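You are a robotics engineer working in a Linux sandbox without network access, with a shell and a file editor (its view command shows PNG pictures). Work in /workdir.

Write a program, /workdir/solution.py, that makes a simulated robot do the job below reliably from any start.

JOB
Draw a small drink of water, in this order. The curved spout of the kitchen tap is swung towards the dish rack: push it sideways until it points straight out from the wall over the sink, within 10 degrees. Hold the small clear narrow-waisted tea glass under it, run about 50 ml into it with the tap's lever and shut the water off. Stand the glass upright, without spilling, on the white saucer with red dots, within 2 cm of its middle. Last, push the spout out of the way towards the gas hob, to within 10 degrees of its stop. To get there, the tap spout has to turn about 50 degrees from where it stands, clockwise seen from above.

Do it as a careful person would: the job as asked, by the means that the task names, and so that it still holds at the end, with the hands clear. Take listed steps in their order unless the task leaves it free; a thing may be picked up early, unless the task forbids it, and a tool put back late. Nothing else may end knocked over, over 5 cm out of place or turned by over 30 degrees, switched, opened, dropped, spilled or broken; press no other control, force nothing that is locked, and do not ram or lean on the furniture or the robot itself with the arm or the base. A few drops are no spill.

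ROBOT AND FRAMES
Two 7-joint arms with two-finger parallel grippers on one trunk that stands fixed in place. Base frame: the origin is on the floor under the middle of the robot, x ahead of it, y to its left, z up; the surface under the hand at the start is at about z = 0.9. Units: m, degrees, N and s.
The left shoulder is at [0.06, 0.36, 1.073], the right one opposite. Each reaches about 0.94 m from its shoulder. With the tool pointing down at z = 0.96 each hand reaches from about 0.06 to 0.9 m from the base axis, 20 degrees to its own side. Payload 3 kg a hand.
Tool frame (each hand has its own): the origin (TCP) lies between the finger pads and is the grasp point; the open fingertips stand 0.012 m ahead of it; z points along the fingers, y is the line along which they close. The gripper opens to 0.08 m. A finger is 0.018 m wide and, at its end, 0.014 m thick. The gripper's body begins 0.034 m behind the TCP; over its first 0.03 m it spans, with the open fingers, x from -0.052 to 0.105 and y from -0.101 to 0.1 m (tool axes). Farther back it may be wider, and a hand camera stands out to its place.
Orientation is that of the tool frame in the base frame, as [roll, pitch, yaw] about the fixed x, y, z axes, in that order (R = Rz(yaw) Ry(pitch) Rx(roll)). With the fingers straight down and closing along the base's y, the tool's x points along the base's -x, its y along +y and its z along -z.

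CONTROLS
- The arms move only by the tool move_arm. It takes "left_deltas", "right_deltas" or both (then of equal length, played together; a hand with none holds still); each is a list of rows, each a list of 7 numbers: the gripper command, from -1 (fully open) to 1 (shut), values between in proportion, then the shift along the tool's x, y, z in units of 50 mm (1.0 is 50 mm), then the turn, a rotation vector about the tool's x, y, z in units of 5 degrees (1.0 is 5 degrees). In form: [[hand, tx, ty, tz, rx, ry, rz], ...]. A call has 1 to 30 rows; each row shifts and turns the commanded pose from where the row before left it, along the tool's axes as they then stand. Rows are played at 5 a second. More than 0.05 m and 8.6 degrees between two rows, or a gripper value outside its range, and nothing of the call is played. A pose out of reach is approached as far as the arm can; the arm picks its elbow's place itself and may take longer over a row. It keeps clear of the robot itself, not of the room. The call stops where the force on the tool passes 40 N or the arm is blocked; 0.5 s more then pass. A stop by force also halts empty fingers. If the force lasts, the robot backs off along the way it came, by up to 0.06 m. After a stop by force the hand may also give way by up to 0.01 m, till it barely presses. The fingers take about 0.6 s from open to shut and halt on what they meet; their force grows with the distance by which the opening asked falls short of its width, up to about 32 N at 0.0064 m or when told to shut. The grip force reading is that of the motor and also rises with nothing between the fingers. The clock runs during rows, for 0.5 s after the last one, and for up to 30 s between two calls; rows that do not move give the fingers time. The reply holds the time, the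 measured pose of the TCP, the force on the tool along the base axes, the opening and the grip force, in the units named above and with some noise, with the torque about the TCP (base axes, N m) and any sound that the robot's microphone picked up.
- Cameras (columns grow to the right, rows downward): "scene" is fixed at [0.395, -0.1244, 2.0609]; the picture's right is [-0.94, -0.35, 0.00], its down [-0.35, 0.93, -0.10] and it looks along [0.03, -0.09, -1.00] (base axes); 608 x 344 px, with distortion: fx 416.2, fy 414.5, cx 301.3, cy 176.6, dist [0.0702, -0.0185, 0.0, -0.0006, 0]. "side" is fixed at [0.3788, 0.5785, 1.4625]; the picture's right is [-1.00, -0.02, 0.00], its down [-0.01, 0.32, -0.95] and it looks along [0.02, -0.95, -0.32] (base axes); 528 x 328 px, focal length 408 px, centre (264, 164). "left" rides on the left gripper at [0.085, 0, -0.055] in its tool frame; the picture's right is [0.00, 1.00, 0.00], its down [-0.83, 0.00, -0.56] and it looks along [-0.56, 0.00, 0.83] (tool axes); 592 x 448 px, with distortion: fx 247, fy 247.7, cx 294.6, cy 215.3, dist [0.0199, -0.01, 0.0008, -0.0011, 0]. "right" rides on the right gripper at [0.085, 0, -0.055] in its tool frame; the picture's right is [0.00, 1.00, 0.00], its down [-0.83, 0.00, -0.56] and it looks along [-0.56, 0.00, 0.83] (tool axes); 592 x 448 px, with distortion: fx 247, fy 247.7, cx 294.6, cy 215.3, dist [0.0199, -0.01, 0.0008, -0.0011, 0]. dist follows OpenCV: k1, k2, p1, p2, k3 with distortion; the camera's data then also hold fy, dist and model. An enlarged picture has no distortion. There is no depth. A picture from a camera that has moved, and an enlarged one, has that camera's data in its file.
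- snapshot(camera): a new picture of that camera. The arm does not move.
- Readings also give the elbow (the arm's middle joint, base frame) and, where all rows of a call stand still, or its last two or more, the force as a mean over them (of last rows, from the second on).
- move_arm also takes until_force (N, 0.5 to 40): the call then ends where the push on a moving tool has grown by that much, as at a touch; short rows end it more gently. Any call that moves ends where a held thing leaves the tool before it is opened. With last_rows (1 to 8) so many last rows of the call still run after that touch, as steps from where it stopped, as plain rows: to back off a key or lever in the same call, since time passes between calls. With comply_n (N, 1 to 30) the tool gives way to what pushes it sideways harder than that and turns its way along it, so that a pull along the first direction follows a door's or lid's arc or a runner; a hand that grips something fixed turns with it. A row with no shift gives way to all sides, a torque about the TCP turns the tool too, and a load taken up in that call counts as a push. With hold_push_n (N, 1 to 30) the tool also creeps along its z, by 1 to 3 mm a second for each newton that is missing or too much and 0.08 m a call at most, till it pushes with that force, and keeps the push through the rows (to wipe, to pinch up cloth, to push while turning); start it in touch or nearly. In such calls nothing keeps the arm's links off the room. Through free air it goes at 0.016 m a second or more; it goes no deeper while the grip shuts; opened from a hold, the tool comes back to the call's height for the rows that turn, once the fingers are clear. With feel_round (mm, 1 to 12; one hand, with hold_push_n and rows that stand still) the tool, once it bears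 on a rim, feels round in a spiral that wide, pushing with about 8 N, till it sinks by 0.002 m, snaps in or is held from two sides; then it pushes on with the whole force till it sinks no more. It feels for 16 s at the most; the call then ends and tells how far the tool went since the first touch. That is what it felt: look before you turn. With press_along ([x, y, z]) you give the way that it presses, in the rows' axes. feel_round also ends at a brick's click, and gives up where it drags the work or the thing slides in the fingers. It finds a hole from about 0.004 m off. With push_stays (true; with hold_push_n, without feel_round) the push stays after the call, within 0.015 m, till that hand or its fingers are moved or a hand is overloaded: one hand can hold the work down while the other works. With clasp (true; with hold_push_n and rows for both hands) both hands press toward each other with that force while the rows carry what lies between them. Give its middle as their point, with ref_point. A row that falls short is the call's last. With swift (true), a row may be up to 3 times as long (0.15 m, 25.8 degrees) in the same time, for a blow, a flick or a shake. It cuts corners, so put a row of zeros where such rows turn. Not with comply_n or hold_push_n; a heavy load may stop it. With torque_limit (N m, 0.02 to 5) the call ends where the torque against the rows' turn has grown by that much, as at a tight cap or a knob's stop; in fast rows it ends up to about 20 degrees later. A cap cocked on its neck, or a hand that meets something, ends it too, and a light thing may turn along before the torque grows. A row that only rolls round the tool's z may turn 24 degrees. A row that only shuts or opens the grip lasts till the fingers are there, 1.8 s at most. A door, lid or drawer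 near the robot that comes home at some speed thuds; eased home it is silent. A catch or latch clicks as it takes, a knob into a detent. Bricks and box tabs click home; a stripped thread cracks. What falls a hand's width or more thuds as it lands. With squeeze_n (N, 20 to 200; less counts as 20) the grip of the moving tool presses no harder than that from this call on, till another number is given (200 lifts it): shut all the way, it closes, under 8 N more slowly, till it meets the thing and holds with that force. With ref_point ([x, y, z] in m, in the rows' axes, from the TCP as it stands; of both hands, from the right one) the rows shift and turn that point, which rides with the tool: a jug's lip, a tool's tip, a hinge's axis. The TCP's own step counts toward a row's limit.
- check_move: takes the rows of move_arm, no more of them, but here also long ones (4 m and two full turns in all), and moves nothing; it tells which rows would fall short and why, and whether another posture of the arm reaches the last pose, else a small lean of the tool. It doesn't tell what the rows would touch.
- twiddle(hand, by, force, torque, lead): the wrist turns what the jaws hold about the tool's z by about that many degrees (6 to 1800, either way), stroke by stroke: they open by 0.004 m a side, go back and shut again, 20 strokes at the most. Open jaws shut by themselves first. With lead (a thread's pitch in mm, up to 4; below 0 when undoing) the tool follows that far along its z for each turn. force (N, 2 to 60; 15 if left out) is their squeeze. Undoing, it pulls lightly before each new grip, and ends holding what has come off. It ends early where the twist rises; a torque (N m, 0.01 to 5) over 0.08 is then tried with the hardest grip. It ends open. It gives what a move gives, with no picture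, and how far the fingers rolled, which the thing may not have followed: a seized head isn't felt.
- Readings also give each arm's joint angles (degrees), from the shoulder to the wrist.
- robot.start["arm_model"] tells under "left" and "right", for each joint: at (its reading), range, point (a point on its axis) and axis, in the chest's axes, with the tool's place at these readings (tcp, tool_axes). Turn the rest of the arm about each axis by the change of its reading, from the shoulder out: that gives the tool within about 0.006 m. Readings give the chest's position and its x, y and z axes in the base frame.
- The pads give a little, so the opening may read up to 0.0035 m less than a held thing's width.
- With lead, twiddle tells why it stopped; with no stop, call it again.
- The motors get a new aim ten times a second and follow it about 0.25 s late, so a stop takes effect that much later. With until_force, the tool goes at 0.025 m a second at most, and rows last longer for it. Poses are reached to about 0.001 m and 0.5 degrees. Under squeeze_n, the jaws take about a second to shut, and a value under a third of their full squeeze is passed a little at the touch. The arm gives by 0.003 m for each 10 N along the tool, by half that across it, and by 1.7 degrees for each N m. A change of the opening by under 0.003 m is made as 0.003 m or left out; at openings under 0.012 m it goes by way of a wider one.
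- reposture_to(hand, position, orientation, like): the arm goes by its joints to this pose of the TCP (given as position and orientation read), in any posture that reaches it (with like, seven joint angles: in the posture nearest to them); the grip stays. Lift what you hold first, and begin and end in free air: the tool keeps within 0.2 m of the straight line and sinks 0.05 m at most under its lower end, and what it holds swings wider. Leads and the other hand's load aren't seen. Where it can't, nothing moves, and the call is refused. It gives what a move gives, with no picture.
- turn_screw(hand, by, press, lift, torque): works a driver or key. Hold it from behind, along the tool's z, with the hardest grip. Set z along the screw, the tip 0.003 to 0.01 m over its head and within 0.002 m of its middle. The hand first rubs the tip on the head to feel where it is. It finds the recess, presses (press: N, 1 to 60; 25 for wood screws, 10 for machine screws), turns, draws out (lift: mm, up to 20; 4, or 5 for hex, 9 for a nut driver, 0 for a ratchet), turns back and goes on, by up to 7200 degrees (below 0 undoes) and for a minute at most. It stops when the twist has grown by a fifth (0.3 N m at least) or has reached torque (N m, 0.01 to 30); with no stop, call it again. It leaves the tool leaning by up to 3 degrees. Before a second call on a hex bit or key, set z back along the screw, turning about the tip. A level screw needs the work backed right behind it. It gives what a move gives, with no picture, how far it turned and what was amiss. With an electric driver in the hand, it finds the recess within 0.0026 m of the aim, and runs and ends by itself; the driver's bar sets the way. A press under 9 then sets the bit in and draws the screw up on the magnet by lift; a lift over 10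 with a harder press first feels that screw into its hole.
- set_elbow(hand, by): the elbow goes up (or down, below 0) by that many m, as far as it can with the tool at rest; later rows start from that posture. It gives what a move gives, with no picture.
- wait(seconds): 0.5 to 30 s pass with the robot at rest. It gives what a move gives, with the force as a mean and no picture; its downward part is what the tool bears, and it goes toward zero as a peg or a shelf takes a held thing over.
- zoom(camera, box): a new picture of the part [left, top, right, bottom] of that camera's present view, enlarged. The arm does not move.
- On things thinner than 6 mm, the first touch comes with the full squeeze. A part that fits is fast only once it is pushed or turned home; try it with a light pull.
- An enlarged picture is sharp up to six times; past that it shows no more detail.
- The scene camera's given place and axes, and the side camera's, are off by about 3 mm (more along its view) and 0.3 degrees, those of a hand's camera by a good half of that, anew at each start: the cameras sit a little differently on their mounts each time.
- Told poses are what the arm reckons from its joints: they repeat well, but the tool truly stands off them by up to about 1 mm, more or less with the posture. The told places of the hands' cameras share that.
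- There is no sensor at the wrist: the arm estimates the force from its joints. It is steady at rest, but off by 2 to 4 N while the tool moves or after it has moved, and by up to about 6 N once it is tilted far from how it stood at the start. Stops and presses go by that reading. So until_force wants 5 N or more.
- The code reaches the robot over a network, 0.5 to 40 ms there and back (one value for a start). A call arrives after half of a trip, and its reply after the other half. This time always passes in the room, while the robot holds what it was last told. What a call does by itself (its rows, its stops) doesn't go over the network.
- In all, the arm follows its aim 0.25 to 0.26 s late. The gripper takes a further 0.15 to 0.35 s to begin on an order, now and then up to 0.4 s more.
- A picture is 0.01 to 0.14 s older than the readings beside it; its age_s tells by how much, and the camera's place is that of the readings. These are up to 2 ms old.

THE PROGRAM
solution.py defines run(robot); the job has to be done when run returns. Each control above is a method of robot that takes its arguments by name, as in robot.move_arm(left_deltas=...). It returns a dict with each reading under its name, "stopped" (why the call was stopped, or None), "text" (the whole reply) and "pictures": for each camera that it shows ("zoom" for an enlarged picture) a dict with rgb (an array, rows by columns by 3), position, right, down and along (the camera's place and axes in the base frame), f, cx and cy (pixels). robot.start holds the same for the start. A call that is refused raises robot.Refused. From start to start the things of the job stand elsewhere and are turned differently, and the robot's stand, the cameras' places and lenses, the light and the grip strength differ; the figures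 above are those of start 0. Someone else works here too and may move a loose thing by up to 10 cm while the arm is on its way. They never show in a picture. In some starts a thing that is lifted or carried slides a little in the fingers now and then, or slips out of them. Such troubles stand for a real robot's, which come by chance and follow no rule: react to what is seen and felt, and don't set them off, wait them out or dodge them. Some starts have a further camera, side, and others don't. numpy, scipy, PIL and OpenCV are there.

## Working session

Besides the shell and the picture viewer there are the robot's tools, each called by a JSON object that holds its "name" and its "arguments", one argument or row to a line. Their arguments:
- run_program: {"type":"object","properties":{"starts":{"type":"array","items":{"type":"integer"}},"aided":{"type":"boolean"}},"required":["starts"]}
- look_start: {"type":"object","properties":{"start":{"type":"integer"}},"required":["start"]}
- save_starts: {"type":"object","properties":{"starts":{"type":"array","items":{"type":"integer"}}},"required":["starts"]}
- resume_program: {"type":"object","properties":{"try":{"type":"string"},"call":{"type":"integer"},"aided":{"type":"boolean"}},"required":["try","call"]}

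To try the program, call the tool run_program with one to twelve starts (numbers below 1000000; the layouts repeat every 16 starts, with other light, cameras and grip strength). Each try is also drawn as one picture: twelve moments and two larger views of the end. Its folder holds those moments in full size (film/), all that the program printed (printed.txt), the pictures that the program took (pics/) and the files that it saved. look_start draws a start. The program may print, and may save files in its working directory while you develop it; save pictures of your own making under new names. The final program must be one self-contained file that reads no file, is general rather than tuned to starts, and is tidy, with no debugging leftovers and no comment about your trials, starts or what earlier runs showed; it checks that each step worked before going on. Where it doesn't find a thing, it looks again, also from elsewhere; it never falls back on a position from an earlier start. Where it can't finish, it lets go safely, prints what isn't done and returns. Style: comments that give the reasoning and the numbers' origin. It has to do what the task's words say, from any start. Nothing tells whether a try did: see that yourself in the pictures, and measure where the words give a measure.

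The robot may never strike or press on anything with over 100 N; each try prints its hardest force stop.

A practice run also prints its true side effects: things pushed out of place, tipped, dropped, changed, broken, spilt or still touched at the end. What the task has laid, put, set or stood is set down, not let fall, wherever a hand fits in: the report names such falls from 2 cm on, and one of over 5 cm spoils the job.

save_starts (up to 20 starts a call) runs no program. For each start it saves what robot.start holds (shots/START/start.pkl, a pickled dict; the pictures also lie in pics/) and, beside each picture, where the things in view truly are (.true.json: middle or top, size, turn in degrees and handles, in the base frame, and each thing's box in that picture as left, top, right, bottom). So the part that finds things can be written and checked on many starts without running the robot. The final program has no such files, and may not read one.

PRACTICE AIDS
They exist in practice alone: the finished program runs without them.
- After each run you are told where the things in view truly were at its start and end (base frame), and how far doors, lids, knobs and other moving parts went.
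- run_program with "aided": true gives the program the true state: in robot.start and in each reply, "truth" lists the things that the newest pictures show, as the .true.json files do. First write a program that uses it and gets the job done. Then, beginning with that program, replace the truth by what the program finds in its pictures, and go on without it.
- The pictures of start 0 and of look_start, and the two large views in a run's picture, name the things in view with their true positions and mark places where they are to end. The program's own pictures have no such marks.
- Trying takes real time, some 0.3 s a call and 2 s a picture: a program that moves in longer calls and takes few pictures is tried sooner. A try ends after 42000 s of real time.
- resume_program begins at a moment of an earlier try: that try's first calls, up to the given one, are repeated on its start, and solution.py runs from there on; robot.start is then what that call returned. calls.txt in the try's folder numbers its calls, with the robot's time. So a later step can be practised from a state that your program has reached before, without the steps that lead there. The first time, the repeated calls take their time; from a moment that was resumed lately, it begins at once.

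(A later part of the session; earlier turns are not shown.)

```bash
cd /workdir && cat src/d_sight.py src/c_motion.py
```

```text
# ---------------------------------------------------------------- seeing

def circle(count):
    """Unit vectors all round the level."""
    angles = np.arange(count) * 2 * np.pi / count
    return np.c_[np.cos(angles), np.sin(angles), np.zeros(count)]


class Picture:
    """A picture with its camera. The kitchen is mostly grey, so dividing by the median colour
    takes out the camera's brightness and colour cast."""

    def __init__(self, data):
        rgb = np.asarray(data["rgb"], np.float32) + 1
        self.rgb = rgb / np.median(rgb[::4, ::4], axis=(0, 1)).astype(np.float32)
        self.grey = self.rgb.mean(2)
        self.place = np.array(data["position"], float)
        self.axes = np.array([data["right"], data["down"], data["along"]], float)
        self.lens = np.array([[data["f"], 0, data["cx"] - 0.5],
                              [0, data.get("fy") or data["f"], data["cy"] - 0.5], [0, 0, 1]])
        self.dist = np.zeros(5) if data.get("dist") is None else np.array(data["dist"], float)

    def project(self, points):
        """Pixels (..., 2) of points (..., 3); what is out of the lens's field gets -1."""
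        x, y, z = np.moveaxis((points - self.place) @ self.axes.T, -1, 0)
        x, y = x / np.maximum(z, 1e-6), y / np.maximum(z, 1e-6)
        k1, k2, p1, p2, k3 = self.dist
        r2 = x * x + y * y
        scale = 1 + r2 * (k1 + r2 * (k2 + r2 * k3))
        bent = np.stack([x * scale + 2 * p1 * x * y + p2 * (r2 + 2 * x * x),
                         y * scale + 2 * p2 * x * y + p1 * (r2 + 2 * y * y)], -1)
        return np.where((r2 < 3.5)[..., None], bent * np.diag(self.lens)[:2] + self.lens[:2, 2], -1)

    def rays(self, pixels):
        pixels = np.array(pixels, float).reshape(-1, 1, 2)
        flat = cv2.undistortPoints(pixels, self.lens, self.dist)[:, 0]
        rays = np.c_[flat, np.ones(len(flat))] @ self.axes
        return rays / np.linalg.norm(rays, axis=1, keepdims=True)

    def on_level(self, pixels, z):
        rays = self.rays(pixels)
        return self.place + rays * (z - self.place[2]) / np.minimum(rays[:, 2:], -1e-6)

    def sample(self, image, points, outside=0.0):
        """The values of an image of this picture's size at a grid of points (rows, columns, 3)."""
        return cv2.remap(image, self.project(points).astype(np.float32), None, cv2.INTER_LINEAR,
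                         borderValue=(outside,) * 4)

    def tint(self, red, green, blue):
        """A weighted sum of the colours, as a share of the brightness (damped in the dark)."""
        return self.rgb @ np.float32([red, green, blue]) / (self.grey + 0.3)


def level_grid(middle, half, step, z):
    """Points of a level square; rows run along x and columns along y."""
    offsets = np.arange(-half, half + step / 2, step)
    x, y = np.meshgrid(middle[0] + offsets, middle[1] + offsets, indexing="ij")
    return np.dstack([x, y, np.full(x.shape, z)])


def ring_kernel(radius, step):
    """A soft ring that sums to one, and the outward directions on it."""
    offsets = level_grid((0, 0), (round(radius / step) + 3) * step, step, 0)
    distance = np.linalg.norm(offsets, axis=2)
    ring = np.exp(-((distance - radius) / step) ** 2 / 2)
    return np.float32(ring / ring.sum()), np.float32(offsets / np.maximum(distance, step)[..., None])


def find_yaw(pictures):
    """The kitchen's yaw: most level lines in it (sill, hob, rack, counter) run along or across
    the wall. A level line's direction doesn't depend on its height."""
    angles, weights = [], []
    for picture in pictures:
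        # The hand's own straight edges fill the picture's lowest 40%.
        top = np.uint8(np.clip(picture.grey[:int(0.6 * len(picture.grey))] * 110, 0, 255))
        lines = cv2.createLineSegmentDetector().detect(top)[0]
        if lines is not None:
            first, second = lines[:, 0, :2], lines[:, 0, 2:]
            normals = np.cross(picture.rays(first), picture.rays(second))
            angles += list(np.degrees(np.arctan2(normals[:, 1], normals[:, 0])))
            weights += list(np.minimum(np.linalg.norm(first - second, axis=1), 120) ** 2)
    if not angles:
        return None
    yaws = np.arange(-45, 45, 0.05)
    off = (np.array(angles) - yaws[:, None] + 45) % 90 - 45
    return yaws[(np.exp(-(off / 0.7) ** 2 / 2) @ weights).argmax()]


def find_sink(pictures):
    """The middle of the round sink, whose wall is darker than the counter; None if unseen."""
    step = 0.004
    grid = level_grid((0.55, 0), 0.75, step, SINK_Z)
    ring, outward = ring_kernel(SINK_R, step)
    shades = [np.log(cv2.GaussianBlur(picture.grey, (0, 0), 0.8)) for picture in pictures]
    votes = 0
    for picture, shade in zip(pictures, shades):
        slope = np.nan_to_num(np.gradient(picture.sample(shade, grid, np.nan)))
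        slope /= np.hypot(*slope) + 0.02  # a faint edge counts nearly as much as a strong one
        votes += sum(cv2.filter2D(slope[i], -1, ring * outward[..., i]) for i in (0, 1))
    middle = grid[np.unravel_index(votes.argmax(), votes.shape)]
    # Refine on the steepest brightening along 90 spokes.
    spokes, radii, edge = circle(90), SINK_R + np.arange(-0.012, 0.012, 0.0005), []
    for picture, shade in zip(pictures, shades):
        points = middle + radii[:, None] * spokes[:, None]
        rise = np.nan_to_num(np.gradient(picture.sample(shade, points, np.nan), axis=1))
        rise = cv2.blur(rise, (5, 1))
        edge += [row[r.argmax(), :2] for row, r in zip(points, rise) if r.max() > 0.005]
    if len(edge) < 30:
        return None
    fit = least_squares(lambda c: np.linalg.norm(edge - c, axis=1) - SINK_R, middle[:2],
                        loss="cauchy", f_scale=0.001)
    return fit.x if (np.abs(fit.fun) < 0.003).sum() >= 30 else None


def find_spout(picture, kitchen):
    """The spout's angle: where the mint sleeve fills its outline best. None if unseen."""
    mint = np.float32((picture.tint(-1, 1, 0) > 0.1) & (picture.tint(-1, 0, 1) > 0)
                      & (picture.tint(0, 1, -1) > 0.03))
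    angles = np.arange(-70, 80, 0.25)
    axis = np.array([[kitchen.on_spout(a, reach, z) for reach, z in np.linspace(*SLEEVE, 9)[1:-1]]
                     for a in angles])
    across = np.cross(axis - picture.place, (axis[:, -1] - axis[:, 0])[:, None])
    across /= np.linalg.norm(across, axis=2, keepdims=True)
    # The weight falls off to the sides, so that the best angle is the one that centres the sleeve.
    shares = np.linspace(-1.3, 1.3, 14)
    weights = np.cos(shares / 1.4 * np.pi / 2)
    filled = sum(w * picture.sample(mint, axis + s * SLEEVE_R * across).mean(1)
                 for s, w in zip(shares, weights)) / weights.sum()
    best = filled.max()
    return angles[filled > 0.9 * best].mean() if best > 0.5 else None


def gold_lines(picture):
    """How much each pixel lies on a thin golden line; wide yellow or brown things drop out."""
    # Blue counts as grey, or else white dots on the blue cloth would stand out as golden.
    gold = np.maximum(np.minimum(picture.tint(0, 1, -1), picture.tint(0.7, 0, -0.7)), 0)
    width = int(picture.lens[0, 0] / 22) | 1  # the gilding's 2 mm at 0.045 m, its nearest
    gold = cv2.GaussianBlur(gold, (0, 0), 0.6)
    return cv2.morphologyEx(gold, cv2.MORPH_TOPHAT, np.ones((width, width)))


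def find_rim(picture, near, within):
    """The middle of the glass's gilt rim on the level of a point near it. None if unseen."""
    step = 0.001
    grid = level_grid(near, within + RIM_R + 0.01, step, near[2])
    gold = np.clip(picture.sample(gold_lines(picture), grid) / 0.06, 0, 1)
    # A ring of gold with none just inside or outside it.
    on, inside, outside = (cv2.filter2D(gold, -1, ring_kernel(RIM_R + d, step)[0])
                           for d in (0, -0.007, 0.007))
    score = np.where(np.abs(grid - near).max(2) < within, on - (inside + outside) / 2, 0)
    best = np.unravel_index(score.argmax(), score.shape)
    return grid[best] if score[best] > 0.22 else None  # seen from below, only its near half shows


def fit_rim(picture, guesses):
    """The rim's middle and the glass's axis in space, from a close picture and some guesses at the
    middle: the rim's known size gives its distance, and its oval gives its tilt. None if unseen."""
    # The line's core, however strong it is there; the grain of a picture stays under 0.05.
    lines = gold_lines(picture)
    pixels = np.argwhere(lines > np.maximum(0.05, 0.6 * cv2.dilate(lines, np.ones((5, 5)))))[:, ::-1]
    if len(pixels) < 40:
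        return None
    gold, ring = KDTree(pixels), RIM_R * circle(600)

    def lean(x):
        return Rotation.from_rotvec([*x[3:] / RIM_R, 0])

    def outline(x, guess):
        return picture.project(guess + x[:3] + lean(x).apply(ring))

    def misses(x, guess, close):
        """From the gold to the outline and back, which also holds when the rim is seen edge-on.
        A flat oval fits as well from below as from above, and only the second can be."""
        line = outline(x, guess)
        under = min((picture.place - guess - x[:3]) @ lean(x).apply(UP), 0)
        return np.r_[KDTree(line).query(close)[0], gold.query(line[::6])[0], 1e6 * under]

    best, best_score = None, 0
    # A wide gate finds a rim that has slid, a narrow one keeps out what is golden behind it.
    for gates, guess in product(([0.003, 0.002], [0.012, 0.005, 0.002]), guesses):
        x = np.zeros(5)
        pixels_per_m = picture.lens[0, 0] / ((guess - picture.place) @ picture.axes[2])
        for gate in np.array(gates) * pixels_per_m:
            close = pixels[KDTree(outline(x, guess)).query(pixels)[0] < gate]
            if len(close) < 40:
                break
            x = least_squares(misses, x, args=(guess, close), loss="soft_l1", f_scale=gate / 4,
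                              x_scale=0.002, ftol=1e-4, max_nfev=20).x
        else:
            # Most of the outline has to lie on gold, and it is to explain as much gold as it can.
            line = outline(x, guess)
            cover = (gold.query(line)[0] < 2).mean()
            score = cover * (KDTree(line).query(close)[0] < gate / 2 + 1).sum()
            if (cover > 0.65 and score > best_score and np.linalg.norm(x[:3]) < 0.03
                    and lean(x).magnitude() < np.radians(35)):
                best, best_score = (guess + x[:3], lean(x).apply(UP)), score
    return best


def find_saucer(picture, near, within):
    """The saucer's middle, from the ring of six red dots on it. None if unseen."""
    red = np.uint8(picture.tint(1, -1, 0) > 0.22)
    _, _, stats, pixels = cv2.connectedComponentsWithStats(red)
    if len(pixels) < 3:
        return None
    dots = picture.on_level(pixels[1:], DOTS_Z)
    # A dot is about 0.01 m across; the red jar and the spoons are far larger.
    sizes = np.sqrt(stats[1:, 4]) * ((dots - picture.place) @ picture.axes[2]) / picture.lens[0, 0]
    dots = dots[(sizes > 0.003) & (sizes < 0.016) & (np.abs(dots - near).max(1) < within + DOTS_R), :2]
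    best, best_score = None, 3
    for first in dots:
        for second in dots[np.abs(np.linalg.norm(dots - first, axis=1) - DOTS_R) < 0.005]:
            # Two neighbours on a ring of six form an even triangle with its middle.
            middle = first + turn(UP, 60)[:2, :2] @ (second - first)
            ring = [middle + turn(UP, a)[:2, :2] @ (first - middle) for a in range(0, 360, 60)]
            on_ring = dots[np.linalg.norm(dots[:, None] - ring, axis=2).min(1) < 0.006]
            # It takes four dots to find the saucer, but two to confirm it where it was: the glass
            # hides some and glints wash out others.
            score = len(on_ring) + 1.5 * (np.linalg.norm(middle - near[:2]) < 0.01)
            if score > best_score:
                best, best_score = (middle, on_ring), score
    if best is None:
        return None
    middle, on_ring = best
    fit = least_squares(lambda c: np.linalg.norm(on_ring - c, axis=1) - DOTS_R, middle)
    return np.array([*fit.x, COUNTER_Z])


def unroll_glass(picture, rim, axis):
    """The near half of the glass's inner wall: a row for each of LEVELS, a column each 2 degrees."""
    foot = rim - RIM_H * axis
    side = np.cross(axis, picture.place - foot)
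    side /= np.linalg.norm(side)
    angles = np.radians(np.arange(-50, 51, 2))[:, None]
    spokes = np.cos(angles) * np.cross(side, axis) + np.sin(angles) * side
    radii = np.interp(LEVELS, GLASS_HEIGHTS, GLASS_RADII) - GLASS_WALL
    points = foot + LEVELS[:, None, None] * axis + radii[:, None, None] * spokes
    return picture.sample(cv2.GaussianBlur(picture.rgb, (0, 0), 0.7), points, 1.0)


def rising_level(before, after):
    """The water's level from two unrolled views while it rises; None if nothing stirs. Clear water
    hardly shows, but seen from below all that changes lies under the surface's near edge. The
    median round the wall leaves out the stream, drops and glints."""
    gain = np.median(after / before, axis=(0, 1))
    change = np.median(np.abs(after - gain * before).mean(2), axis=1)
    stirred = change > 3 * np.percentile(change, 15) + 0.015
    band = np.nonzero(stirred[2:] & stirred[1:-1] & stirred[:-2])[0]
    return LEVELS[band[-1] + 2] if len(band) else None


def millilitres(level):
    """What the glass holds up to a level."""
    heights = np.linspace(EMPTY_LEVEL, level, 50)
    radii = np.interp(heights, GLASS_HEIGHTS, GLASS_RADII) - GLASS_WALL
    return GAUGE * 1e6 * np.pi * np.mean(radii ** 2) * (level - EMPTY_LEVEL)


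# ---------------------------------------------------------------- moving

class Arm:
    """One arm: its readings, its rows, and the choice of postures that keep clear."""

    def __init__(self, body, side):
        self.body, self.side = body, side
        self.chain = Chain(body.robot.start, side)
        self.opening = min(self.read("grip_width"), OPEN)
        self.aim = self.pose
        self.trail = []  # the postures of the last travel
        self.rng = np.random.default_rng(0)
        self.has_glass = False

    def read(self, name):
        return self.body.latest[f"{self.side}_{name}"]

    @property
    def pose(self):
        return (np.array(self.read("position"), float),
                Rotation.from_euler("xyz", self.read("orientation"), degrees=True).as_matrix())

    @property
    def q(self):
        return np.radians(self.read("joint angles"))

    def play(self, poses, **options):
        """One row to each pose. Rows count from the commanded pose, so that is tracked here."""
        grip = float(np.clip(1 - 2 * self.opening / OPEN, -1, 1))
        for first in range(0, len(poses), 30):
            rows = []
            for place, rot in poses[first:first + 30]:
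                spin = Rotation.from_matrix(self.aim[1].T @ rot).as_rotvec()
                rows.append([grip, *(self.aim[1].T @ (place - self.aim[0]) / 0.05).tolist(),
                             *(np.degrees(spin) / 5).tolist()])
                self.aim = place, rot
            reply = self.body.call("move_arm", **{self.side + "_deltas": rows}, **options)
            if reply["stopped"]:
                self.aim = self.pose
                return reply["stopped"]
        return None

    def glide(self, *way, speed=0.2, spin=35, **options):
        """Go straight from pose to pose, easing in and out of each leg; the top speeds are in
        m/s and degrees/s. Returns why the arm was stopped, or None."""
        poses, last = [], self.aim
        for pose in way:
            seconds = max(np.linalg.norm(pose[0] - last[0]) / speed,
                          angle_between(last[1], pose[1]) / spin)
            count = int(seconds * np.pi / 2 * 5) + 1
            poses += blend(last, pose, (1 - np.cos(np.pi * np.arange(1, count + 1) / count)) / 2)
            last = pose
        return self.play(poses, **options)

    def move(self, *way, **options):
        """Glide through free air, and check that the tool got there."""
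        stopped = self.glide(*way, **options)
        miss = np.linalg.norm(self.pose[0] - way[-1][0])
        if stopped or miss > 0.008 or angle_between(self.pose[1], way[-1][1]) > 3:
            self.aim = self.pose
            raise Failed(f"the {self.side} arm fell short ({stopped or 'out of reach'})")

    def grip(self, opening, **options):
        self.opening, self.has_glass = opening, False
        self.play([self.aim] * 2, **options)
        return self.read("grip_width")

    def room(self, q, work=None):
        """The free space round each ball of the arm in each posture. At any work the fingers may touch
        things and the hand may go down among them. "spout" leaves out the tap, which turns along,
        and "handover" the other hand, which is met closer than the balls can tell."""
        chain, kitchen = self.chain, self.body.kitchen
        balls = chain.balls(q.reshape(-1, 7))
        tcp, _, joints, _ = chain.forward(q.reshape(-1, 7))
        part = slice(chain.FINGERS if work else 0, chain.MOVING)
        hand = slice(0, len(chain.HAND) + 5)
        other = self.body.right if self is self.body.left else self.body.left
        theirs = slice(hand.stop if work == "handover" else 0, None)
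        free = [kitchen.clearance(balls[:, part], chain.RADII[part], bool(work)),
                gaps(balls[:, part], chain.RADII[part],
                     other.chain.balls(other.q[None])[0, theirs], chain.RADII[theirs]),
                gaps(balls[:, hand], chain.RADII[hand], balls[:, -9:], chain.RADII[-9:]),
                # Asked to hold its elbow lower than the tool, the robot picks a posture of its own.
                joints[:, 3, 2:] - tcp[:, 2:] - 0.01]
        if work != "spout":
            free.append(gaps(balls[:, part], chain.RADII[part], *kitchen.tap_balls()))
        return np.hstack(free).reshape(*q.shape[:-1], -1)

    def clearance(self, q, work=None):
        return self.room(q, work).min(-1)

    def rate(self, q, way, work):
        """How good each posture is to follow a way from: its worst clearance, or its worst joint
        margin with 6 degrees worth 1 cm. More than 3 cm and 18 degrees count for little."""
        trace, miss = self.chain.follow(q, way)
        margin = self.chain.margin(trace).min(0) / 600
        worst = np.minimum(self.clearance(trace, work).min(0), margin)
        score = np.minimum(worst, 0.03) + 0.1 * np.minimum(margin, 0.06)
        return np.where((miss < 0.002) & (worst > 0.003), score, -1)

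    def choose(self, ways, work="reach"):
        """The best of some ways that rows can follow from the present posture; None if none is."""
        scores = [self.rate(self.q[None], [self.aim, *way], work)[0] - 0.0002 * rank
                  for rank, way in enumerate(ways)]
        return ways[np.argmax(scores)] if max(scores) > 0 else None

    def route(self, goal):
        """Joint stations from here to a posture: straight if that is clear, else by a detour."""
        here = self.q
        # Each ball is to keep 2.5 cm, or nearly as much room as it has at its tighter end.
        wanted = np.minimum(self.room(np.array([here, goal])).min(0) - 0.003, 0.025)
        shares = np.linspace(0, 1, 16)[:, None, None]

        def lack(via):
            legs = np.vstack([here + shares * (via - here), via + shares * (goal - via)])
            return np.maximum(wanted - self.room(legs), 0).max(2).sum(0)

        middle, spread = (here + goal) / 2, np.full(7, 0.4)
        if lack(middle[None])[0] == 0:
            return [goal]
        # Draw stations at random, and draw again round the best of them.
        best, best_cost = None, np.inf
        for attempt in range(8):
            via = self.rng.normal(middle, spread, (50, 7))
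            via = via.clip(self.chain.low + 0.15, self.chain.high - 0.15)
            short = lack(via)
            cost = np.linalg.norm(via - here, axis=1) + np.linalg.norm(via - goal, axis=1) + 30 * short
            clear_cost = np.where(short == 0, cost, np.inf)
            if clear_cost.min() < best_cost:
                best, best_cost = via[clear_cost.argmin()], clear_cost.min()
            if best is not None and attempt >= 2:
                return [best, goal]
            elite = via[np.argsort(cost)[:8]]
            middle, spread = elite.mean(0), elite.std(0) + 0.05
        return None

    def travel(self, ways, work="reach"):
        """Go by the joints to the start of the best of some ways, in the posture from which rows
        follow it best, and return that way. Rows alone would let the elbow drift into the room."""
        if self.clearance(self.q) < 0.012:
            self.draw_back()
        options = []
        for rank, way in enumerate(ways):
            q = self.chain.postures(way[0], self.q)
            if len(q):
                score = self.rate(q, way, work)
                price = 0.003 * np.linalg.norm(q - self.q, axis=1) + 0.0002 * rank
                good = (score > 0) & (self.clearance(q) > 0.003)
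                options += [(s, goal, way) for s, goal in zip((score - price)[good], q[good])]
        options.sort(key=lambda option: -option[0])
        self.trail = [self.q]
        for attempt in range(3):
            for _, goal, way in options[:8]:
                if self.take_posture(goal):
                    self.move(way[0])
                    return way
            if not (options and self.draw_back()):
                break
        raise NoWay(f"the {self.side} arm finds no clear way")

    def take_posture(self, goal):
        """Go to a posture by the joints, planning anew if the arm leaves the checked line.
        Returns the success."""
        for attempt in range(3):
            stations = self.route(goal)
            if stations is None:
                break
            if all(self.swing(station) for station in stations):
                return True
        return False

    def retrace(self):
        """Go back through the postures of the last travel, as far as the way is still clear."""
        for goal in self.trail[::-1]:
            self.take_posture(goal)

    def draw_back(self):
        """Joint moves swing the hand wide, so from a tight place rows first take it away from the
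        wall, or down from elbow height, on a way that brings it no closer to anything near.
        Returns whether there was one."""
        (place, rot), axes = self.aim, self.body.kitchen.axes
        shifts = [(-0.06, 0, -0.1), (0, 0, -0.1)] if place[2] > 1.28 else []
        shifts += [(-0.1, y, 0.07) for y in (0, -0.05, 0.05)] + [(-0.08, 0, 0), (0, 0, 0.07)]
        for shift in shifts:
            goal = place + axes @ shift, rot
            trace, miss = self.chain.follow(self.q[None], [self.aim, goal])
            room = self.room(trace[:, 0])
            if miss[0] < 0.002 and (room > np.minimum(room[0] - 0.002, 0.012)).all():
                self.move(goal)
                return True
        return False

    def swing(self, goal):
        """A joint move, in stages of 45 degrees at most so that it stays on the checked line.
        Returns False if a stage was refused or ended in another posture than asked."""
        here = self.q
        count = int(np.abs(goal - here).max() / np.radians(45)) + 1
        for q in here + np.arange(1, count + 1)[:, None] / count * (goal - here):
            place, rot = (part[0] for part in self.chain.forward(q[None])[:2])
            try:
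                reply = self.body.call(
                    "reposture_to", hand=self.side, like=np.degrees(q).tolist(),
                    position=place.tolist(),
                    orientation=Rotation.from_matrix(rot).as_euler("xyz", degrees=True).tolist())
            except self.body.robot.Refused:
                return False
            self.aim = self.pose
            if reply["stopped"]:
                raise Failed(f"the {self.side} arm was stopped ({reply['stopped']})")
            if np.abs(self.q - q).max() > np.radians(8):
                return False
        self.trail.append(goal)
        return True


class Body:
    """The robot with its newest readings."""

    def __init__(self, robot):
        self.robot, self.latest = robot, robot.start
        self.kitchen = None
        self.left, self.right = Arm(self, "left"), Arm(self, "right")

    def call(self, name, **arguments):
        reply = getattr(self.robot, name)(**arguments)
        if "left_position" in reply:
            self.latest = reply
        for arm in (self.left, self.right):
            if arm.has_glass and arm.read("grip_width") < 0.03:
                arm.has_glass, arm.aim = False, arm.pose
                raise Dropped("the glass slipped out of the fingers")
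        return reply

    def look(self, arm):
        return Picture(self.call("snapshot", camera=arm.side)["pictures"][arm.side])
```

```bash
cd /workdir && cat src/e_job.py
```

```text
# ---------------------------------------------------------------- the job

class Lever:
    """The tap's lever, gripped by an arm while it is shut."""

    def __init__(self, arm, kitchen):
        self.arm, self.shut = arm, arm.pose
        self.hinge, self.axis = kitchen.at(*LEVER_HINGE), kitchen.axes[:, 1]
        self.asked = 0.0

    def angle(self):
        spoke = np.cross(self.axis, self.shut[0] - self.hinge)
        return np.degrees((self.arm.pose[0] - self.shut[0]) @ spoke / (spoke @ spoke))

    def turn(self, angle, delay=0.0):
        """Go round the hinge in rows of 8 degrees at most, after a delay in s."""
        angles = np.linspace(self.asked, angle, int(abs(angle - self.asked) / 8) + 2)
        poses = [(self.hinge + swing @ (self.shut[0] - self.hinge), swing @ self.shut[1])
                 for swing in (turn(self.axis, a) for a in angles)]
        self.asked = angle
        self.arm.play(poses[:1] * max(round(5 * delay), 0) + poses[1:])

    def lift(self, angle):
        """The arm gives under a stiff lever, so ask for more till it is really there."""
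        for attempt in range(4):
            self.turn(self.asked + angle - self.angle())
            if self.angle() > angle - 1:
                return


class Job:
    # The hands meet over the sink, 0.12 m in front of the spout, low enough to go on under it.
    MEETING = (-0.305, -0.05, 0.95 + RIM_H)
    LEFT_TOOL = (-95, 10)  # from the hob's side; its camera hangs in the sink, under the glass
    RIGHT_HEADING = 85     # facing the left hand
    DIPS = (80, 74)        # of the right hand: steep, yet its camera still looks into the rim
    RIM_GRIP = 0.008       # the right hand's TCP under the rim
    SPACING = 0.029        # between the two TCPs: half a finger, a fingertip and 5 mm to spare
    SQUEEZE = 30           # N, about all that the jaws have
    # From 0.3 m over these points the right camera sees all of the worktop between sink and rack.
    LOOKOUTS = ((-0.45, -0.40), (-0.36, -0.36), (-0.54, -0.48), (-0.40, -0.52), (-0.46, -0.22))

    def __init__(self, robot):
        self.body = Body(robot)
        self.left, self.right = self.body.left, self.body.right
        self.kitchen = None
        self.holder = None  # the arm that holds the glass
        self.held = None    # the rim's middle and the glass's axis, in that arm's tool frame
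        self.saucer = None
        self.first_place = None  # where the glass stood, which is free now
        self.filled = False
        # The cameras sit a few millimetres off their told places; the rim shows by how much.
        self.height_error = None       # of the right camera
        self.left_error = np.zeros(3)  # of the left camera against the right one

    # ------------------------------------------------------------ finding

    def find_kitchen(self):
        """Find the sink and the spout; if they aren't in view, turn the right hand to look round."""
        pictures = [Picture(self.body.robot.start["pictures"][side]) for side in ("left", "right")]
        place, rot = self.right.pose
        for yaw in (35, -35, None):
            sink, kitchen_yaw = find_sink(pictures), find_yaw(pictures)
            if sink is not None and kitchen_yaw is not None:
                kitchen = Kitchen(sink - turn(UP, kitchen_yaw)[:2, :2] @ SINK_XY, kitchen_yaw)
                # The sleeve shows on its circle only if the frame is right, so this checks both.
                angles = [a for a in (find_spout(p, kitchen) for p in pictures) if a is not None]
                if angles:
                    kitchen.spout_angle = np.median(angles)
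                    self.kitchen = self.body.kitchen = kitchen
                    return
            if yaw is not None:
                back = place - [0.08, 0, 0]  # the wall cupboard may be close ahead
                self.right.move((back, rot), (back, turn(UP, yaw) @ rot))
                pictures += [self.body.look(self.right), self.body.look(self.left)]
        raise Failed("the sink and the tap are not to be seen")

    def see_spout(self):
        """Measure the spout's angle from where the right hand is, or else from above the sink."""
        kitchen = self.kitchen
        angle = find_spout(self.body.look(self.right), kitchen)
        if angle is None:
            self.right.travel([[(kitchen.at(-0.38, y, 1.2), kitchen.tool(0, 70))]
                               for y in (-0.1, -0.2)])
            angle = find_spout(self.body.look(self.right), kitchen)
        if angle is None:
            raise Failed("the spout is not to be seen")
        kitchen.spout_angle = angle
        return angle

    def survey(self, find, z, name, first=0):
        """Look over the worktop from one place after another till find sees its thing."""
        kitchen = self.kitchen
        for x, y in np.roll(self.LOOKOUTS, -first, axis=0):
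            try:
                self.right.travel([[(kitchen.at(x, y, 1.19), kitchen.tool(heading, 90))]
                                   for heading in (0, 20, -20)])
            except NoWay:
                continue
            found = find(self.body.look(self.right), kitchen.at(-0.42, -0.42, z), 0.32)
            if found is not None:
                return found
        raise Failed(f"{name} is not to be seen")

    def see_glass(self, near, within=0.03):
        """The rim's middle and the glass's axis, seen from close by; or None."""
        picture = self.body.look(self.right)
        picture.place -= (self.height_error or 0) * UP
        rim = find_rim(picture, near, within)
        guesses = [near, near - 0.015 * UP]  # what slides in the fingers sinks
        return fit_rim(picture, guesses if rim is None else [rim, *guesses])

    def see_saucer(self):
        """Look for the saucer round its last place, and note where it is. Returns the success."""
        seen = find_saucer(self.body.look(self.right), self.saucer, 0.15)
        if seen is not None:
            self.saucer = seen
        return seen is not None

    # ------------------------------------------------------------ the glass in a hand

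    def note_glass(self, rim, axis):
        place, rot = self.holder.pose
        self.held = rot.T @ (rim - place), rot.T @ axis

    def glass(self):
        place, rot = self.holder.pose
        return place + rot @ self.held[0], rot @ self.held[1]

    def holding_at(self, rim, heading):
        """The holder's pose that has the glass upright with its rim at a point."""
        offset, axis = self.held
        nominal = self.kitchen.tool(heading, 90 if self.holder is self.right else 0)
        rot = Rotation.align_vectors([UP, nominal[:, 1]], [axis, [0, 1, 0]], [np.inf, 1])[0].as_matrix()
        return rim - rot @ offset, rot

    def rim_grip(self, rim, heading, dip):
        return rim - self.RIM_GRIP * UP, self.kitchen.tool(heading, dip)

    def check_hold(self):
        """See how the glass sits in the hand now, for it may have slid."""
        seen = self.see_glass(self.glass()[0])
        if seen is not None:
            self.note_glass(*seen)

    def close_on_glass(self, arm):
        """Shut a hand on the glass, which is 0.037 to 0.054 wide; open it again if it isn't there."""
        arm.has_glass = 0.033 < arm.grip(0, squeeze_n=self.SQUEEZE) < 0.058
        if not arm.has_glass:
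            arm.grip(OPEN)
        return arm.has_glass

    def take_by_rim(self, rim, way):
        """From above the glass, go down round its rim and grip. The rim is looked at anew before
        each stage, in case the glass was moved. Returns the rim as last seen, and the success."""
        right, rot = self.right, way[0][1]
        right.grip(OPEN)
        for height in (0.03, 0.0, None):  # at 0.03 the fingertips are just above the rim
            seen = self.see_glass(rim, 0.12 if height else 0.03)
            if seen is None or np.linalg.norm(seen[0] - rim) > (0.02 if height else 0.006):
                break
            rim, axis = seen
            if height == 0 and self.height_error is None:
                # This is the first close look, and the glass still stands on the counter.
                self.height_error = np.clip(rim[2] - COUNTER_Z - RIM_H, -0.008, 0.008)
                rim = rim - self.height_error * UP
            if height is None:
                if self.close_on_glass(right):
                    self.holder = right
                    self.note_glass(rim, axis)
                    return rim, True
            else:
                place = rim - self.RIM_GRIP * UP
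                if self.holder is self.left:
                    place[2] = max(place[2], self.left.pose[0][2] + self.SPACING)
                if right.glide((place + height * UP, rot), speed=0.05, until_force=12):
                    break
        right.move((np.r_[right.aim[0][:2], way[0][0][2]], rot), speed=0.08)
        return None if seen is None else seen[0], False

    # ------------------------------------------------------------ steps

    def park_left(self):
        kitchen = self.kitchen
        self.left.travel([[(kitchen.at(x, 0.27, 1.14), kitchen.tool(heading, 30))]
                          for x in (-0.32, -0.38) for heading in (-95, -70)])

    def swing_spout(self, goal):
        """Cage the sleeve between the open fingers and walk it round the pivot, so that one
        finger pushes it sideways. The hand dips, to keep its body under the arch."""
        kitchen, right = self.kitchen, self.right
        for attempt in range(4):
            start = kitchen.spout_angle
            if abs(start - goal) < 3:
                return
            # Jaws 0.05 apart leave the sleeve 0.011 of play, which is 3.7 degrees at its reach.
            end = goal + np.sign(goal - start) * 3.7
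            shares = np.linspace(0, 1, int(abs(end - start) / 2.5) + 2)
            angles = np.r_[start + shares * (end - start), goal]
            ways = []
            for skew, dip in ((25, 28), (10, 28), (25, 38), (10, 38), (35, 38)):
                # Left of the sink the hand stays turned to the right shoulder, by that skew.
                arc = [(kitchen.on_spout(a, 0.171, 1.11),
                        kitchen.tool(a + skew * np.clip(1 - a / 50, 0, 1), dip)) for a in angles]
                ways.append([backed(arc[0], 0.06), *arc, backed(arc[-1], 0.07)])
            right.grip(0.05)
            way = right.travel(ways, "spout")
            if abs(self.see_spout() - start) > 2.5 or np.linalg.norm(right.aim[0] - way[0][0]) > 0.001:
                continue
            if not right.glide(way[1], speed=0.06, until_force=15):
                right.play(way[2:-1])
            right.move(backed(right.aim, 0.07), speed=0.1)
            self.see_spout()
        if abs(kitchen.spout_angle - goal) > 6:
            raise Failed(f"the spout stands {kitchen.spout_angle - goal:.0f} degrees off")

    def pick_glass(self, rim=None):
        """Take the glass from where it stands, in a posture that can also bring it to the left."""
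        for attempt in range(5):
            if rim is None:
                rim = self.survey(find_rim, COUNTER_Z + RIM_H, "the glass", first=attempt // 2)
            ways = []
            for dip in self.DIPS:
                meeting = self.rim_grip(self.kitchen.at(*self.MEETING), self.RIGHT_HEADING, dip)
                for heading in (30, 0, 60, 90, -30, 120, -60, 150, -90):
                    grip = self.rim_grip(rim, heading, dip)
                    ways.append([raised(grip, 0.07), grip, raised(grip, 0.05), meeting])
            rim, taken = self.take_by_rim(rim, self.right.travel(ways))
            if taken:
                self.first_place = np.r_[rim[:2], COUNTER_Z]
                self.right.move(raised(self.right.aim, 0.05), speed=0.06)
                self.check_hold()
                return
        raise Failed("the glass can't be gripped")

    def pass_to_left(self):
        kitchen, left, right = self.kitchen, self.left, self.right
        meeting, rot = kitchen.at(*self.MEETING), kitchen.tool(*self.LEFT_TOOL)
        right.move(self.holding_at(meeting, self.RIGHT_HEADING), speed=0.12)
        self.check_hold()
        right.move(self.holding_at(meeting, self.RIGHT_HEADING), speed=0.05)
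        waist = (meeting - (RIM_H - WAIST_H) * UP, rot)
        left.grip(OPEN)
        filling = (self.under_spout() - (RIM_H - WAIST_H) * UP, rot)
        left.travel([[backed(waist, 0.1), waist, filling]], "handover")
        for attempt in range(3):
            self.check_hold()
            rim, axis = self.glass()
            depth = max(RIM_H - WAIST_H, rim[2] - right.pose[0][2] + self.SPACING) + 0.002 * attempt
            waist = (rim - depth * axis, rot)
            left.move(backed(waist, 0.04), speed=0.08)  # any closer, the hand hides the rim
            seen = find_rim(self.body.look(left), rim, 0.012)
            if seen is not None:
                self.left_error = seen - rim
            if not left.glide(waist, speed=0.03, until_force=10) and self.close_on_glass(left):
                break
            left.move(backed(left.aim, 0.05), speed=0.05)
        else:
            raise Failed("the left hand can't grip the glass")
        self.holder = left
        self.note_glass(rim, axis)
        right.grip(OPEN)
        right.move(raised(right.aim, 0.06), speed=0.08)
        self.check_hold()
        right.move((right.aim[0] + kitchen.axes @ [-0.03, -0.05, 0.03], right.aim[1]))

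    def under_spout(self):
        """The rim's place for filling: 25 mm under the outlet, too close for splashes."""
        return self.kitchen.on_spout(self.kitchen.spout_angle, OUTLET_REACH, OUTLET_Z - 0.025)

    def carry_left(self, rim):
        """The left hand takes the glass there over the sink; it changes height clear of the spout."""
        here, (place, rot) = self.left.aim[0], self.holding_at(rim, self.LEFT_TOOL[0])
        corner = np.r_[here[:2], place[2]] if place[2] < here[2] else np.r_[place[:2], here[2]]
        self.left.move((corner, rot), (place, rot), speed=0.06)

    def hold_under_spout(self):
        """The level is read against the glass's place in the hand, so the right hand watches from
        0.11 m off whether it has slid on the way. From there the eye is good to 4 mm in height and
        across its view, to 11 mm along it, and to 5 degrees."""
        rim, ways = self.under_spout(), []
        for heading in (50, 65, 35):
            ahead = self.kitchen.tool(heading, 0)[:, 2]
            ways.append([(rim - 0.11 * ahead + 0.12 * UP, self.kitchen.tool(heading, 55))])
        self.right.travel(ways)
        for attempt in range(3):
            self.carry_left(rim)
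            (known, known_axis), seen = self.glass(), self.see_glass(rim)
            if seen is None or (abs(seen[0][2] - known[2]) < 0.005
                                and np.linalg.norm(seen[0] - known) < 0.014
                                and seen[1] @ known_axis > np.cos(np.radians(6.5))):
                return
            self.note_glass(*seen)

    def fill_glass(self):
        kitchen, right = self.kitchen, self.right
        self.hold_under_spout()
        # The hand comes from above and the rack's side, clear of the glass and the soap pump.
        pinch = (kitchen.at(*LEVER_GRIP), turn(kitchen.axes[:, 0], 30) @ kitchen.tool(0, 70))
        right.grip(0.04)
        right.travel([[backed(pinch, 0.06), pinch]])
        try:
            right.move(pinch, speed=0.05)
            # The tool gives way while the jaws shut, so that it centres itself on the rod.
            if not 0.009 < right.grip(0, squeeze_n=self.SQUEEZE, comply_n=5) < 0.02:
                raise Failed("the lever is not between the fingers")
            right.aim = right.pose
            lever = Lever(right, kitchen)
            try:
                self.run_water(lever)
            finally:
                self.shut_water(lever)
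        finally:
            right.grip(0.04)
            right.move(backed(right.aim, 0.06), speed=0.08)
            right.retrace()

    def view_water(self):
        rim, axis = self.glass()
        return unroll_glass(self.body.look(self.left), rim + self.left_error, axis)

    def run_water(self, lever):
        """Lift the lever to a trickle and watch the level. Half a newton of water is lost in the
        joints' friction, so it can't be weighed."""
        # The tap begins to run at about 2 degrees and gains some 2 ml/s with each further one.
        # Even if the water went unseen, 3 s at each of these angles wouldn't fill the glass.
        for angle in (4.5, 6, 7.5):
            lever.lift(angle)
            before, times, amounts = self.view_water(), [], []
            for second in range(40):
                now = self.body.call("wait", seconds=0.5)["t"]
                after = self.view_water()
                level, before = rising_level(before, after), after
                if level is not None:
                    times.append(now)
                    amounts.append(millilitres(level))
                if len(amounts) < 3:
                    if second > len(amounts):
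                        break
                    continue
                # A line through the readings by medians isn't misled by a splash.
                flow, offset = theilslopes(amounts, times, method="joint")[:2]
                missing = DRINK_ML - (offset + flow * now)
                if missing < 2 * max(flow, 0):
                    # Hold on for what is missing; shutting takes 0.5 s from the call.
                    lever.turn(-1, delay=missing / max(flow, 0.1) - 0.5)
                    self.filled = True
                    return
                if len(amounts) >= 6 and flow < 1.2:
                    break
        raise Failed("no water is seen to rise in the glass")

    def shut_water(self, lever):
        """Press the lever home, a little further each time, till it is there and the water rests."""
        for angle in (-1, -2, -3.5, -5, -8):
            lever.turn(angle)
            if lever.angle() < 0.6:
                self.body.call("wait", seconds=1)
                before = self.view_water()
                self.body.call("wait", seconds=0.5)
                if rising_level(before, self.view_water()) is None:
                    return
        raise Failed("the water still seems to run")

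    def pass_to_right(self):
        kitchen, left, right = self.kitchen, self.left, self.right
        self.saucer = self.survey(find_saucer, DOTS_Z, "the saucer")
        rim = kitchen.at(*self.MEETING)
        self.carry_left(rim)
        for attempt in range(3):
            ways = []
            for dip in self.DIPS:
                grip = self.rim_grip(rim, self.RIGHT_HEADING, dip)
                for heading in (60, 30, 90, 0, 120, 150, 180):
                    served = self.rim_grip(self.saucer + (RIM_H + 0.005) * UP, heading, dip)
                    ways.append([raised(grip, 0.06), grip, raised(served, 0.045), served])
            seen, taken = self.take_by_rim(rim, right.travel(ways, "handover"))
            if taken:
                left.grip(OPEN)
                left.move(backed(left.aim, 0.1), speed=0.08)
                self.check_hold()
                return
            rim = rim if seen is None else seen
        raise Failed("the right hand can't take the glass back")

    def carry_over(self, spot, height):
        """Carry the glass upright by rows till its foot is that high over a spot on the counter."""
        rim = spot + RIM_H * UP
        way = self.right.choose([[self.holding_at(rim + h * UP, heading) for h in (height, 0.005)]
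                                 for heading in (60, 30, 90, 0, 120, -30, 150, 180)])
        if way is None:
            raise NoWay("the right arm finds no clear way with the glass")
        self.right.move(way[0], speed=0.1, spin=25)
        self.check_hold()

    def touch_down(self):
        """Lower the glass till it stands: the last 15 mm at 8 mm/s, so that the stop is gentle."""
        arm = self.holder
        height = self.glass()[0][2] - RIM_H - COUNTER_Z
        arm.glide(raised(arm.aim, 0.02 - height), speed=0.04, until_force=8)
        height = self.glass()[0][2] - RIM_H - COUNTER_Z
        depths = np.arange(0.0016, height + 0.008, 0.0016)
        arm.play([raised(arm.aim, -depth) for depth in depths], until_force=6)

    def release(self):
        """Open the hand round the standing glass and draw it away; returns the rim's place."""
        arm, rim = self.holder, self.glass()[0]
        arm.grip(OPEN)
        self.holder = None
        arm.move(raised(arm.aim, 0.06) if arm is self.right else backed(arm.aim, 0.07), speed=0.06)
        return rim

    def hover_over_saucer(self):
        """Bring the glass over the saucer, which may have been moved since it was last seen."""
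        for shift in ((0, 0), (-0.04, -0.08), (-0.08, 0.02), (0.05, -0.07), (0, 0.08)):
            try:
                self.carry_over(self.saucer + self.kitchen.axes[:, :2] @ shift, 0.05)
            except NoWay:
                continue
            if self.see_saucer():
                break
        else:
            raise Failed("the saucer is not to be seen")
        for attempt in range(3):
            if self.off_saucer(self.glass()[0]) < 0.002:
                return
            self.carry_over(self.saucer, 0.04)
            self.see_saucer()

    def off_saucer(self, rim):
        return np.linalg.norm((rim - self.saucer)[:2])

    def serve(self):
        """Stand the glass on the saucer. 12 mm off the middle leave room for the eye's error."""
        for attempt in range(5):
            self.hover_over_saucer()
            self.touch_down()
            if not self.see_saucer() and attempt == 0 or self.off_saucer(self.glass()[0]) > 0.01:
                self.right.move(raised(self.right.aim, 0.045), speed=0.05)
                continue
            seen = self.see_glass(self.release(), 0.06)
            if seen is None or seen[1][2] < np.cos(np.radians(15)):
                raise Failed("the glass doesn't stand upright")
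            if (self.see_saucer() or attempt > 0) and self.off_saucer(seen[0]) < 0.012:
                return
            self.pick_glass(seen[0])
        raise Failed("the glass doesn't come to stand in the saucer's middle")

    def centre_spout(self):
        self.park_left()
        self.swing_spout(0)

    def clear_spout(self):
        """Aim just short of the stop, by what the eye may err, so as not to bear on it."""
        self.park_left()
        self.swing_spout(SPOUT_STOP + 2.5)

    def draw_drink(self):
        """Fetch, fill and serve the glass. If it slips out and still stands, take it up again."""
        for attempt in range(3):
            try:
                self.pick_glass()
                if not self.filled:
                    self.pass_to_left()
                    self.fill_glass()
                    self.pass_to_right()
                self.serve()
                return
            except Dropped as trouble:
                print(f"Trouble: {trouble}; looking for it.")
                self.release()
                self.park_left()
        raise Failed("the glass keeps slipping out")

    def let_go(self):
        """After a failure: stand a glass that is still held on the counter, and open the hands."""
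        kitchen, left, right = self.kitchen, self.left, self.right
        if self.holder is right:
            left.grip(OPEN)
            right.glide(raised(right.aim, 0.03), speed=0.05, until_force=12)
            self.carry_over(self.first_place, 0.04)
        elif self.holder is left:
            # Just past the sink's edge, so that the camera still hangs in the sink.
            right.grip(OPEN)
            right.travel([[(kitchen.at(-0.45, -0.45, 1.19), kitchen.tool(0, 90))]], "handover")
            self.carry_left(kitchen.at(*self.MEETING))
            self.carry_left(kitchen.at(-0.3, -0.235, COUNTER_Z + RIM_H + 0.03))
        if self.holder:
            self.touch_down()
            self.release()


def run(robot):
    job = Job(robot)
    steps = [("find the tap", job.find_kitchen),
             ("swing the spout over the sink", job.centre_spout),
             ("fill the glass and stand it on the saucer", job.draw_drink),
             ("push the spout towards the hob", job.clear_spout)]
    for index, (_, step) in enumerate(steps):
        try:
            step()
        except (Failed, robot.Refused) as trouble:
            print(f"Not done: {'; '.join(name for name, _ in steps[index:])}. Reason: {trouble}.")
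            break
    try:
        job.let_go()
    except (Failed, robot.Refused) as trouble:
        print(f"The glass is still in the hand, as it would fall if let go: {trouble}.")
```

```bash
cd /workdir && cat src/dbg.py
```

```text
np.set_printoptions(precision=4,suppress=True,linewidth=170)
_call=Body.call
_say=print
def print(*a):
    with open('log.txt','a') as f: _say(*a,file=f)
    if a and str(a[0]).startswith(('Trouble','Not done','  MOVED','STOP')): _say(*a)
TRUTH={}; NOW=[0]; PHASE=['']
def _logged(self,name,**a):
    try: r=_call(self,name,**a)
    except self.robot.Refused as e: print('STOP refused',name,e,a.get('like')); raise
    self.n=getattr(self,'n',0)+1; NOW[0]=r.get('t',NOW[0])
    if self.n==1:
        for t in self.robot.start.get('truth',[]): TRUTH[t['name']]=t
    for t in r.get('truth',[]):
        o=TRUTH.get(t['name'])
        if o and t['name'] not in('tea glass','tap spout','kitchen tap lever','serving spoon','yoghurt tub','blue patterned glass') and np.linalg.norm(np.array(o['centre'])-t['centre'])>0.004: print('  MOVED',t['name'],o['centre'],t['centre'])
        TRUTH[t['name']]=t
    g=[t for t in r.get('truth',[]) if t['name']=='tea glass']
    if g and 'left_position' in r:
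        c=np.array(g[0]['centre']); hold=[x for x in (self.left,self.right) if x.has_glass and x.opening==0]
        now=(hold[0].side,hold[0].pose[1].T@(c-hold[0].pose[0])) if hold else ('free',c)
        last=getattr(self,'rel',None)
        if last and last[0]==now[0] and np.linalg.norm(last[1]-now[1])>0.004: print('  MOVED #%d'%self.n,PHASE[0],now[0],np.round((now[1]-last[1])*1000),'tilt',g[0]['tilt'])
        self.rel=now
    if name in('move_arm','reposture_to'):
        h=a.get('hand') or ('left' if 'left_deltas' in a else 'right')
        extra=[l for l in r['text'].split('\n') if l and not l.startswith(('left_','right_','chest','t:','stops so','left joints','right joints','stopped'))]
        g=[t for t in r.get('truth',[]) if t['name']=='tea glass']
        print('#%d'%self.n,r['t'],name[:4],h[0],r[h+'_position'],'F',r[h+'_ft_force'],'w',r[h+'_grip_width'],r[h+'_finger_force'],'q',[round(x) for x in r[h+'_joint angles']],('dq %.1f'%np.abs(np.array(a['like'])-r[h+'_joint angles']).max()) if 'like' in a else '',(g[0]['centre'],g[0]['tilt']) if g else '',r['stopped'] or '',extra or '')
        if 'like' in a and np.abs(np.array(a['like'])-r[h+'_joint angles']).max()>6: print('STOP deviates #%d'%self.n,np.round(a['like']))
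        if r['stopped'] and 'as much as was asked' not in r['stopped'] or extra: print('STOP #%d'%self.n,r['stopped'],extra)
    return r
Body.call=_logged
def tr(name):
    for k,t in TRUTH.items():
        if name in k: return t
    return {}
def _wrap(name,show):
    f=globals()[name]
    def g(*a,**k):
        r=f(*a,**k); t=show(r,a)
        if not isinstance(t,str): print('  ',name,str(t).replace('array','').replace('np.float64',''),'%.2f'%getattr(globals()[name],'score',0))
        return r
    globals()[name]=g
def _e(v,name,dz=0):
    if v is None: return None
    t=tr(name)
    return (np.round(v,4),'err',np.round((v-t['centre']-[0,0,dz])*1000,1)) if t else np.round(v,4)
_wrap('fit_rim',lambda r,a:r and (_e(r[0],'tea glass',0.0425),'tilt %.1f'%np.degrees(np.arccos(r[1][2])),tr('tea glass').get('tilt')))
_wrap('find_saucer',lambda r,a:_e(r,'saucer',-0.008))
_wrap('find_spout',lambda r,a:(r,tr('spout').get('now')))
_wrap('rising_level',lambda r,a:(NOW[0],r and float(round(r,4)),r and float(round(millilitres(r),1)),tr('lever').get('now')))
_wrap('find_rim',lambda r,a:_e(r,'tea glass',0.0425) if a[2]<0.02 or a[2]>0.2 else '')
_wrap('find_sink',lambda r,a:r)
_wrap('find_yaw',lambda r,a:r)
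for _n in ('find_kitchen','park_left','swing_spout','pick_glass','pass_to_left','fill_glass','pass_to_right','serve','touch_down','release','hover_over_saucer','clear_spout','shut_water'):
    def _mk(n):
        f=getattr(Job,n)
        def g(self,*a,**k):
            print('==',n); PHASE[0]=n; return f(self,*a,**k)
        setattr(Job,n,g)
    _mk(_n)
import json as _json
_init=Picture.__init__
def _pinit(self,data):
    _init(self,data); self.key=[list(map(float,data['position'])),data.get('age_s')]; self.sum=int(np.asarray(data['rgb']).sum())
Picture.__init__=_pinit
def _rec(name):
    f=globals()[name]
    def g(p,*a):
        with open('sight.jsonl','a') as o:
            o.write(_json.dumps(dict(f=name,key=p.key,sum=p.sum,place=p.place.tolist(),args=[np.asarray(x).tolist() for x in a],t=NOW[0],glass=tr('tea glass'),saucer=tr('saucer'),lever=tr('lever').get('now')))+'\n')
        r=f(p,*a); return r
    globals()[name]=g
for _n in ('find_rim','fit_rim','find_saucer','unroll_glass'): _rec(_n)
```

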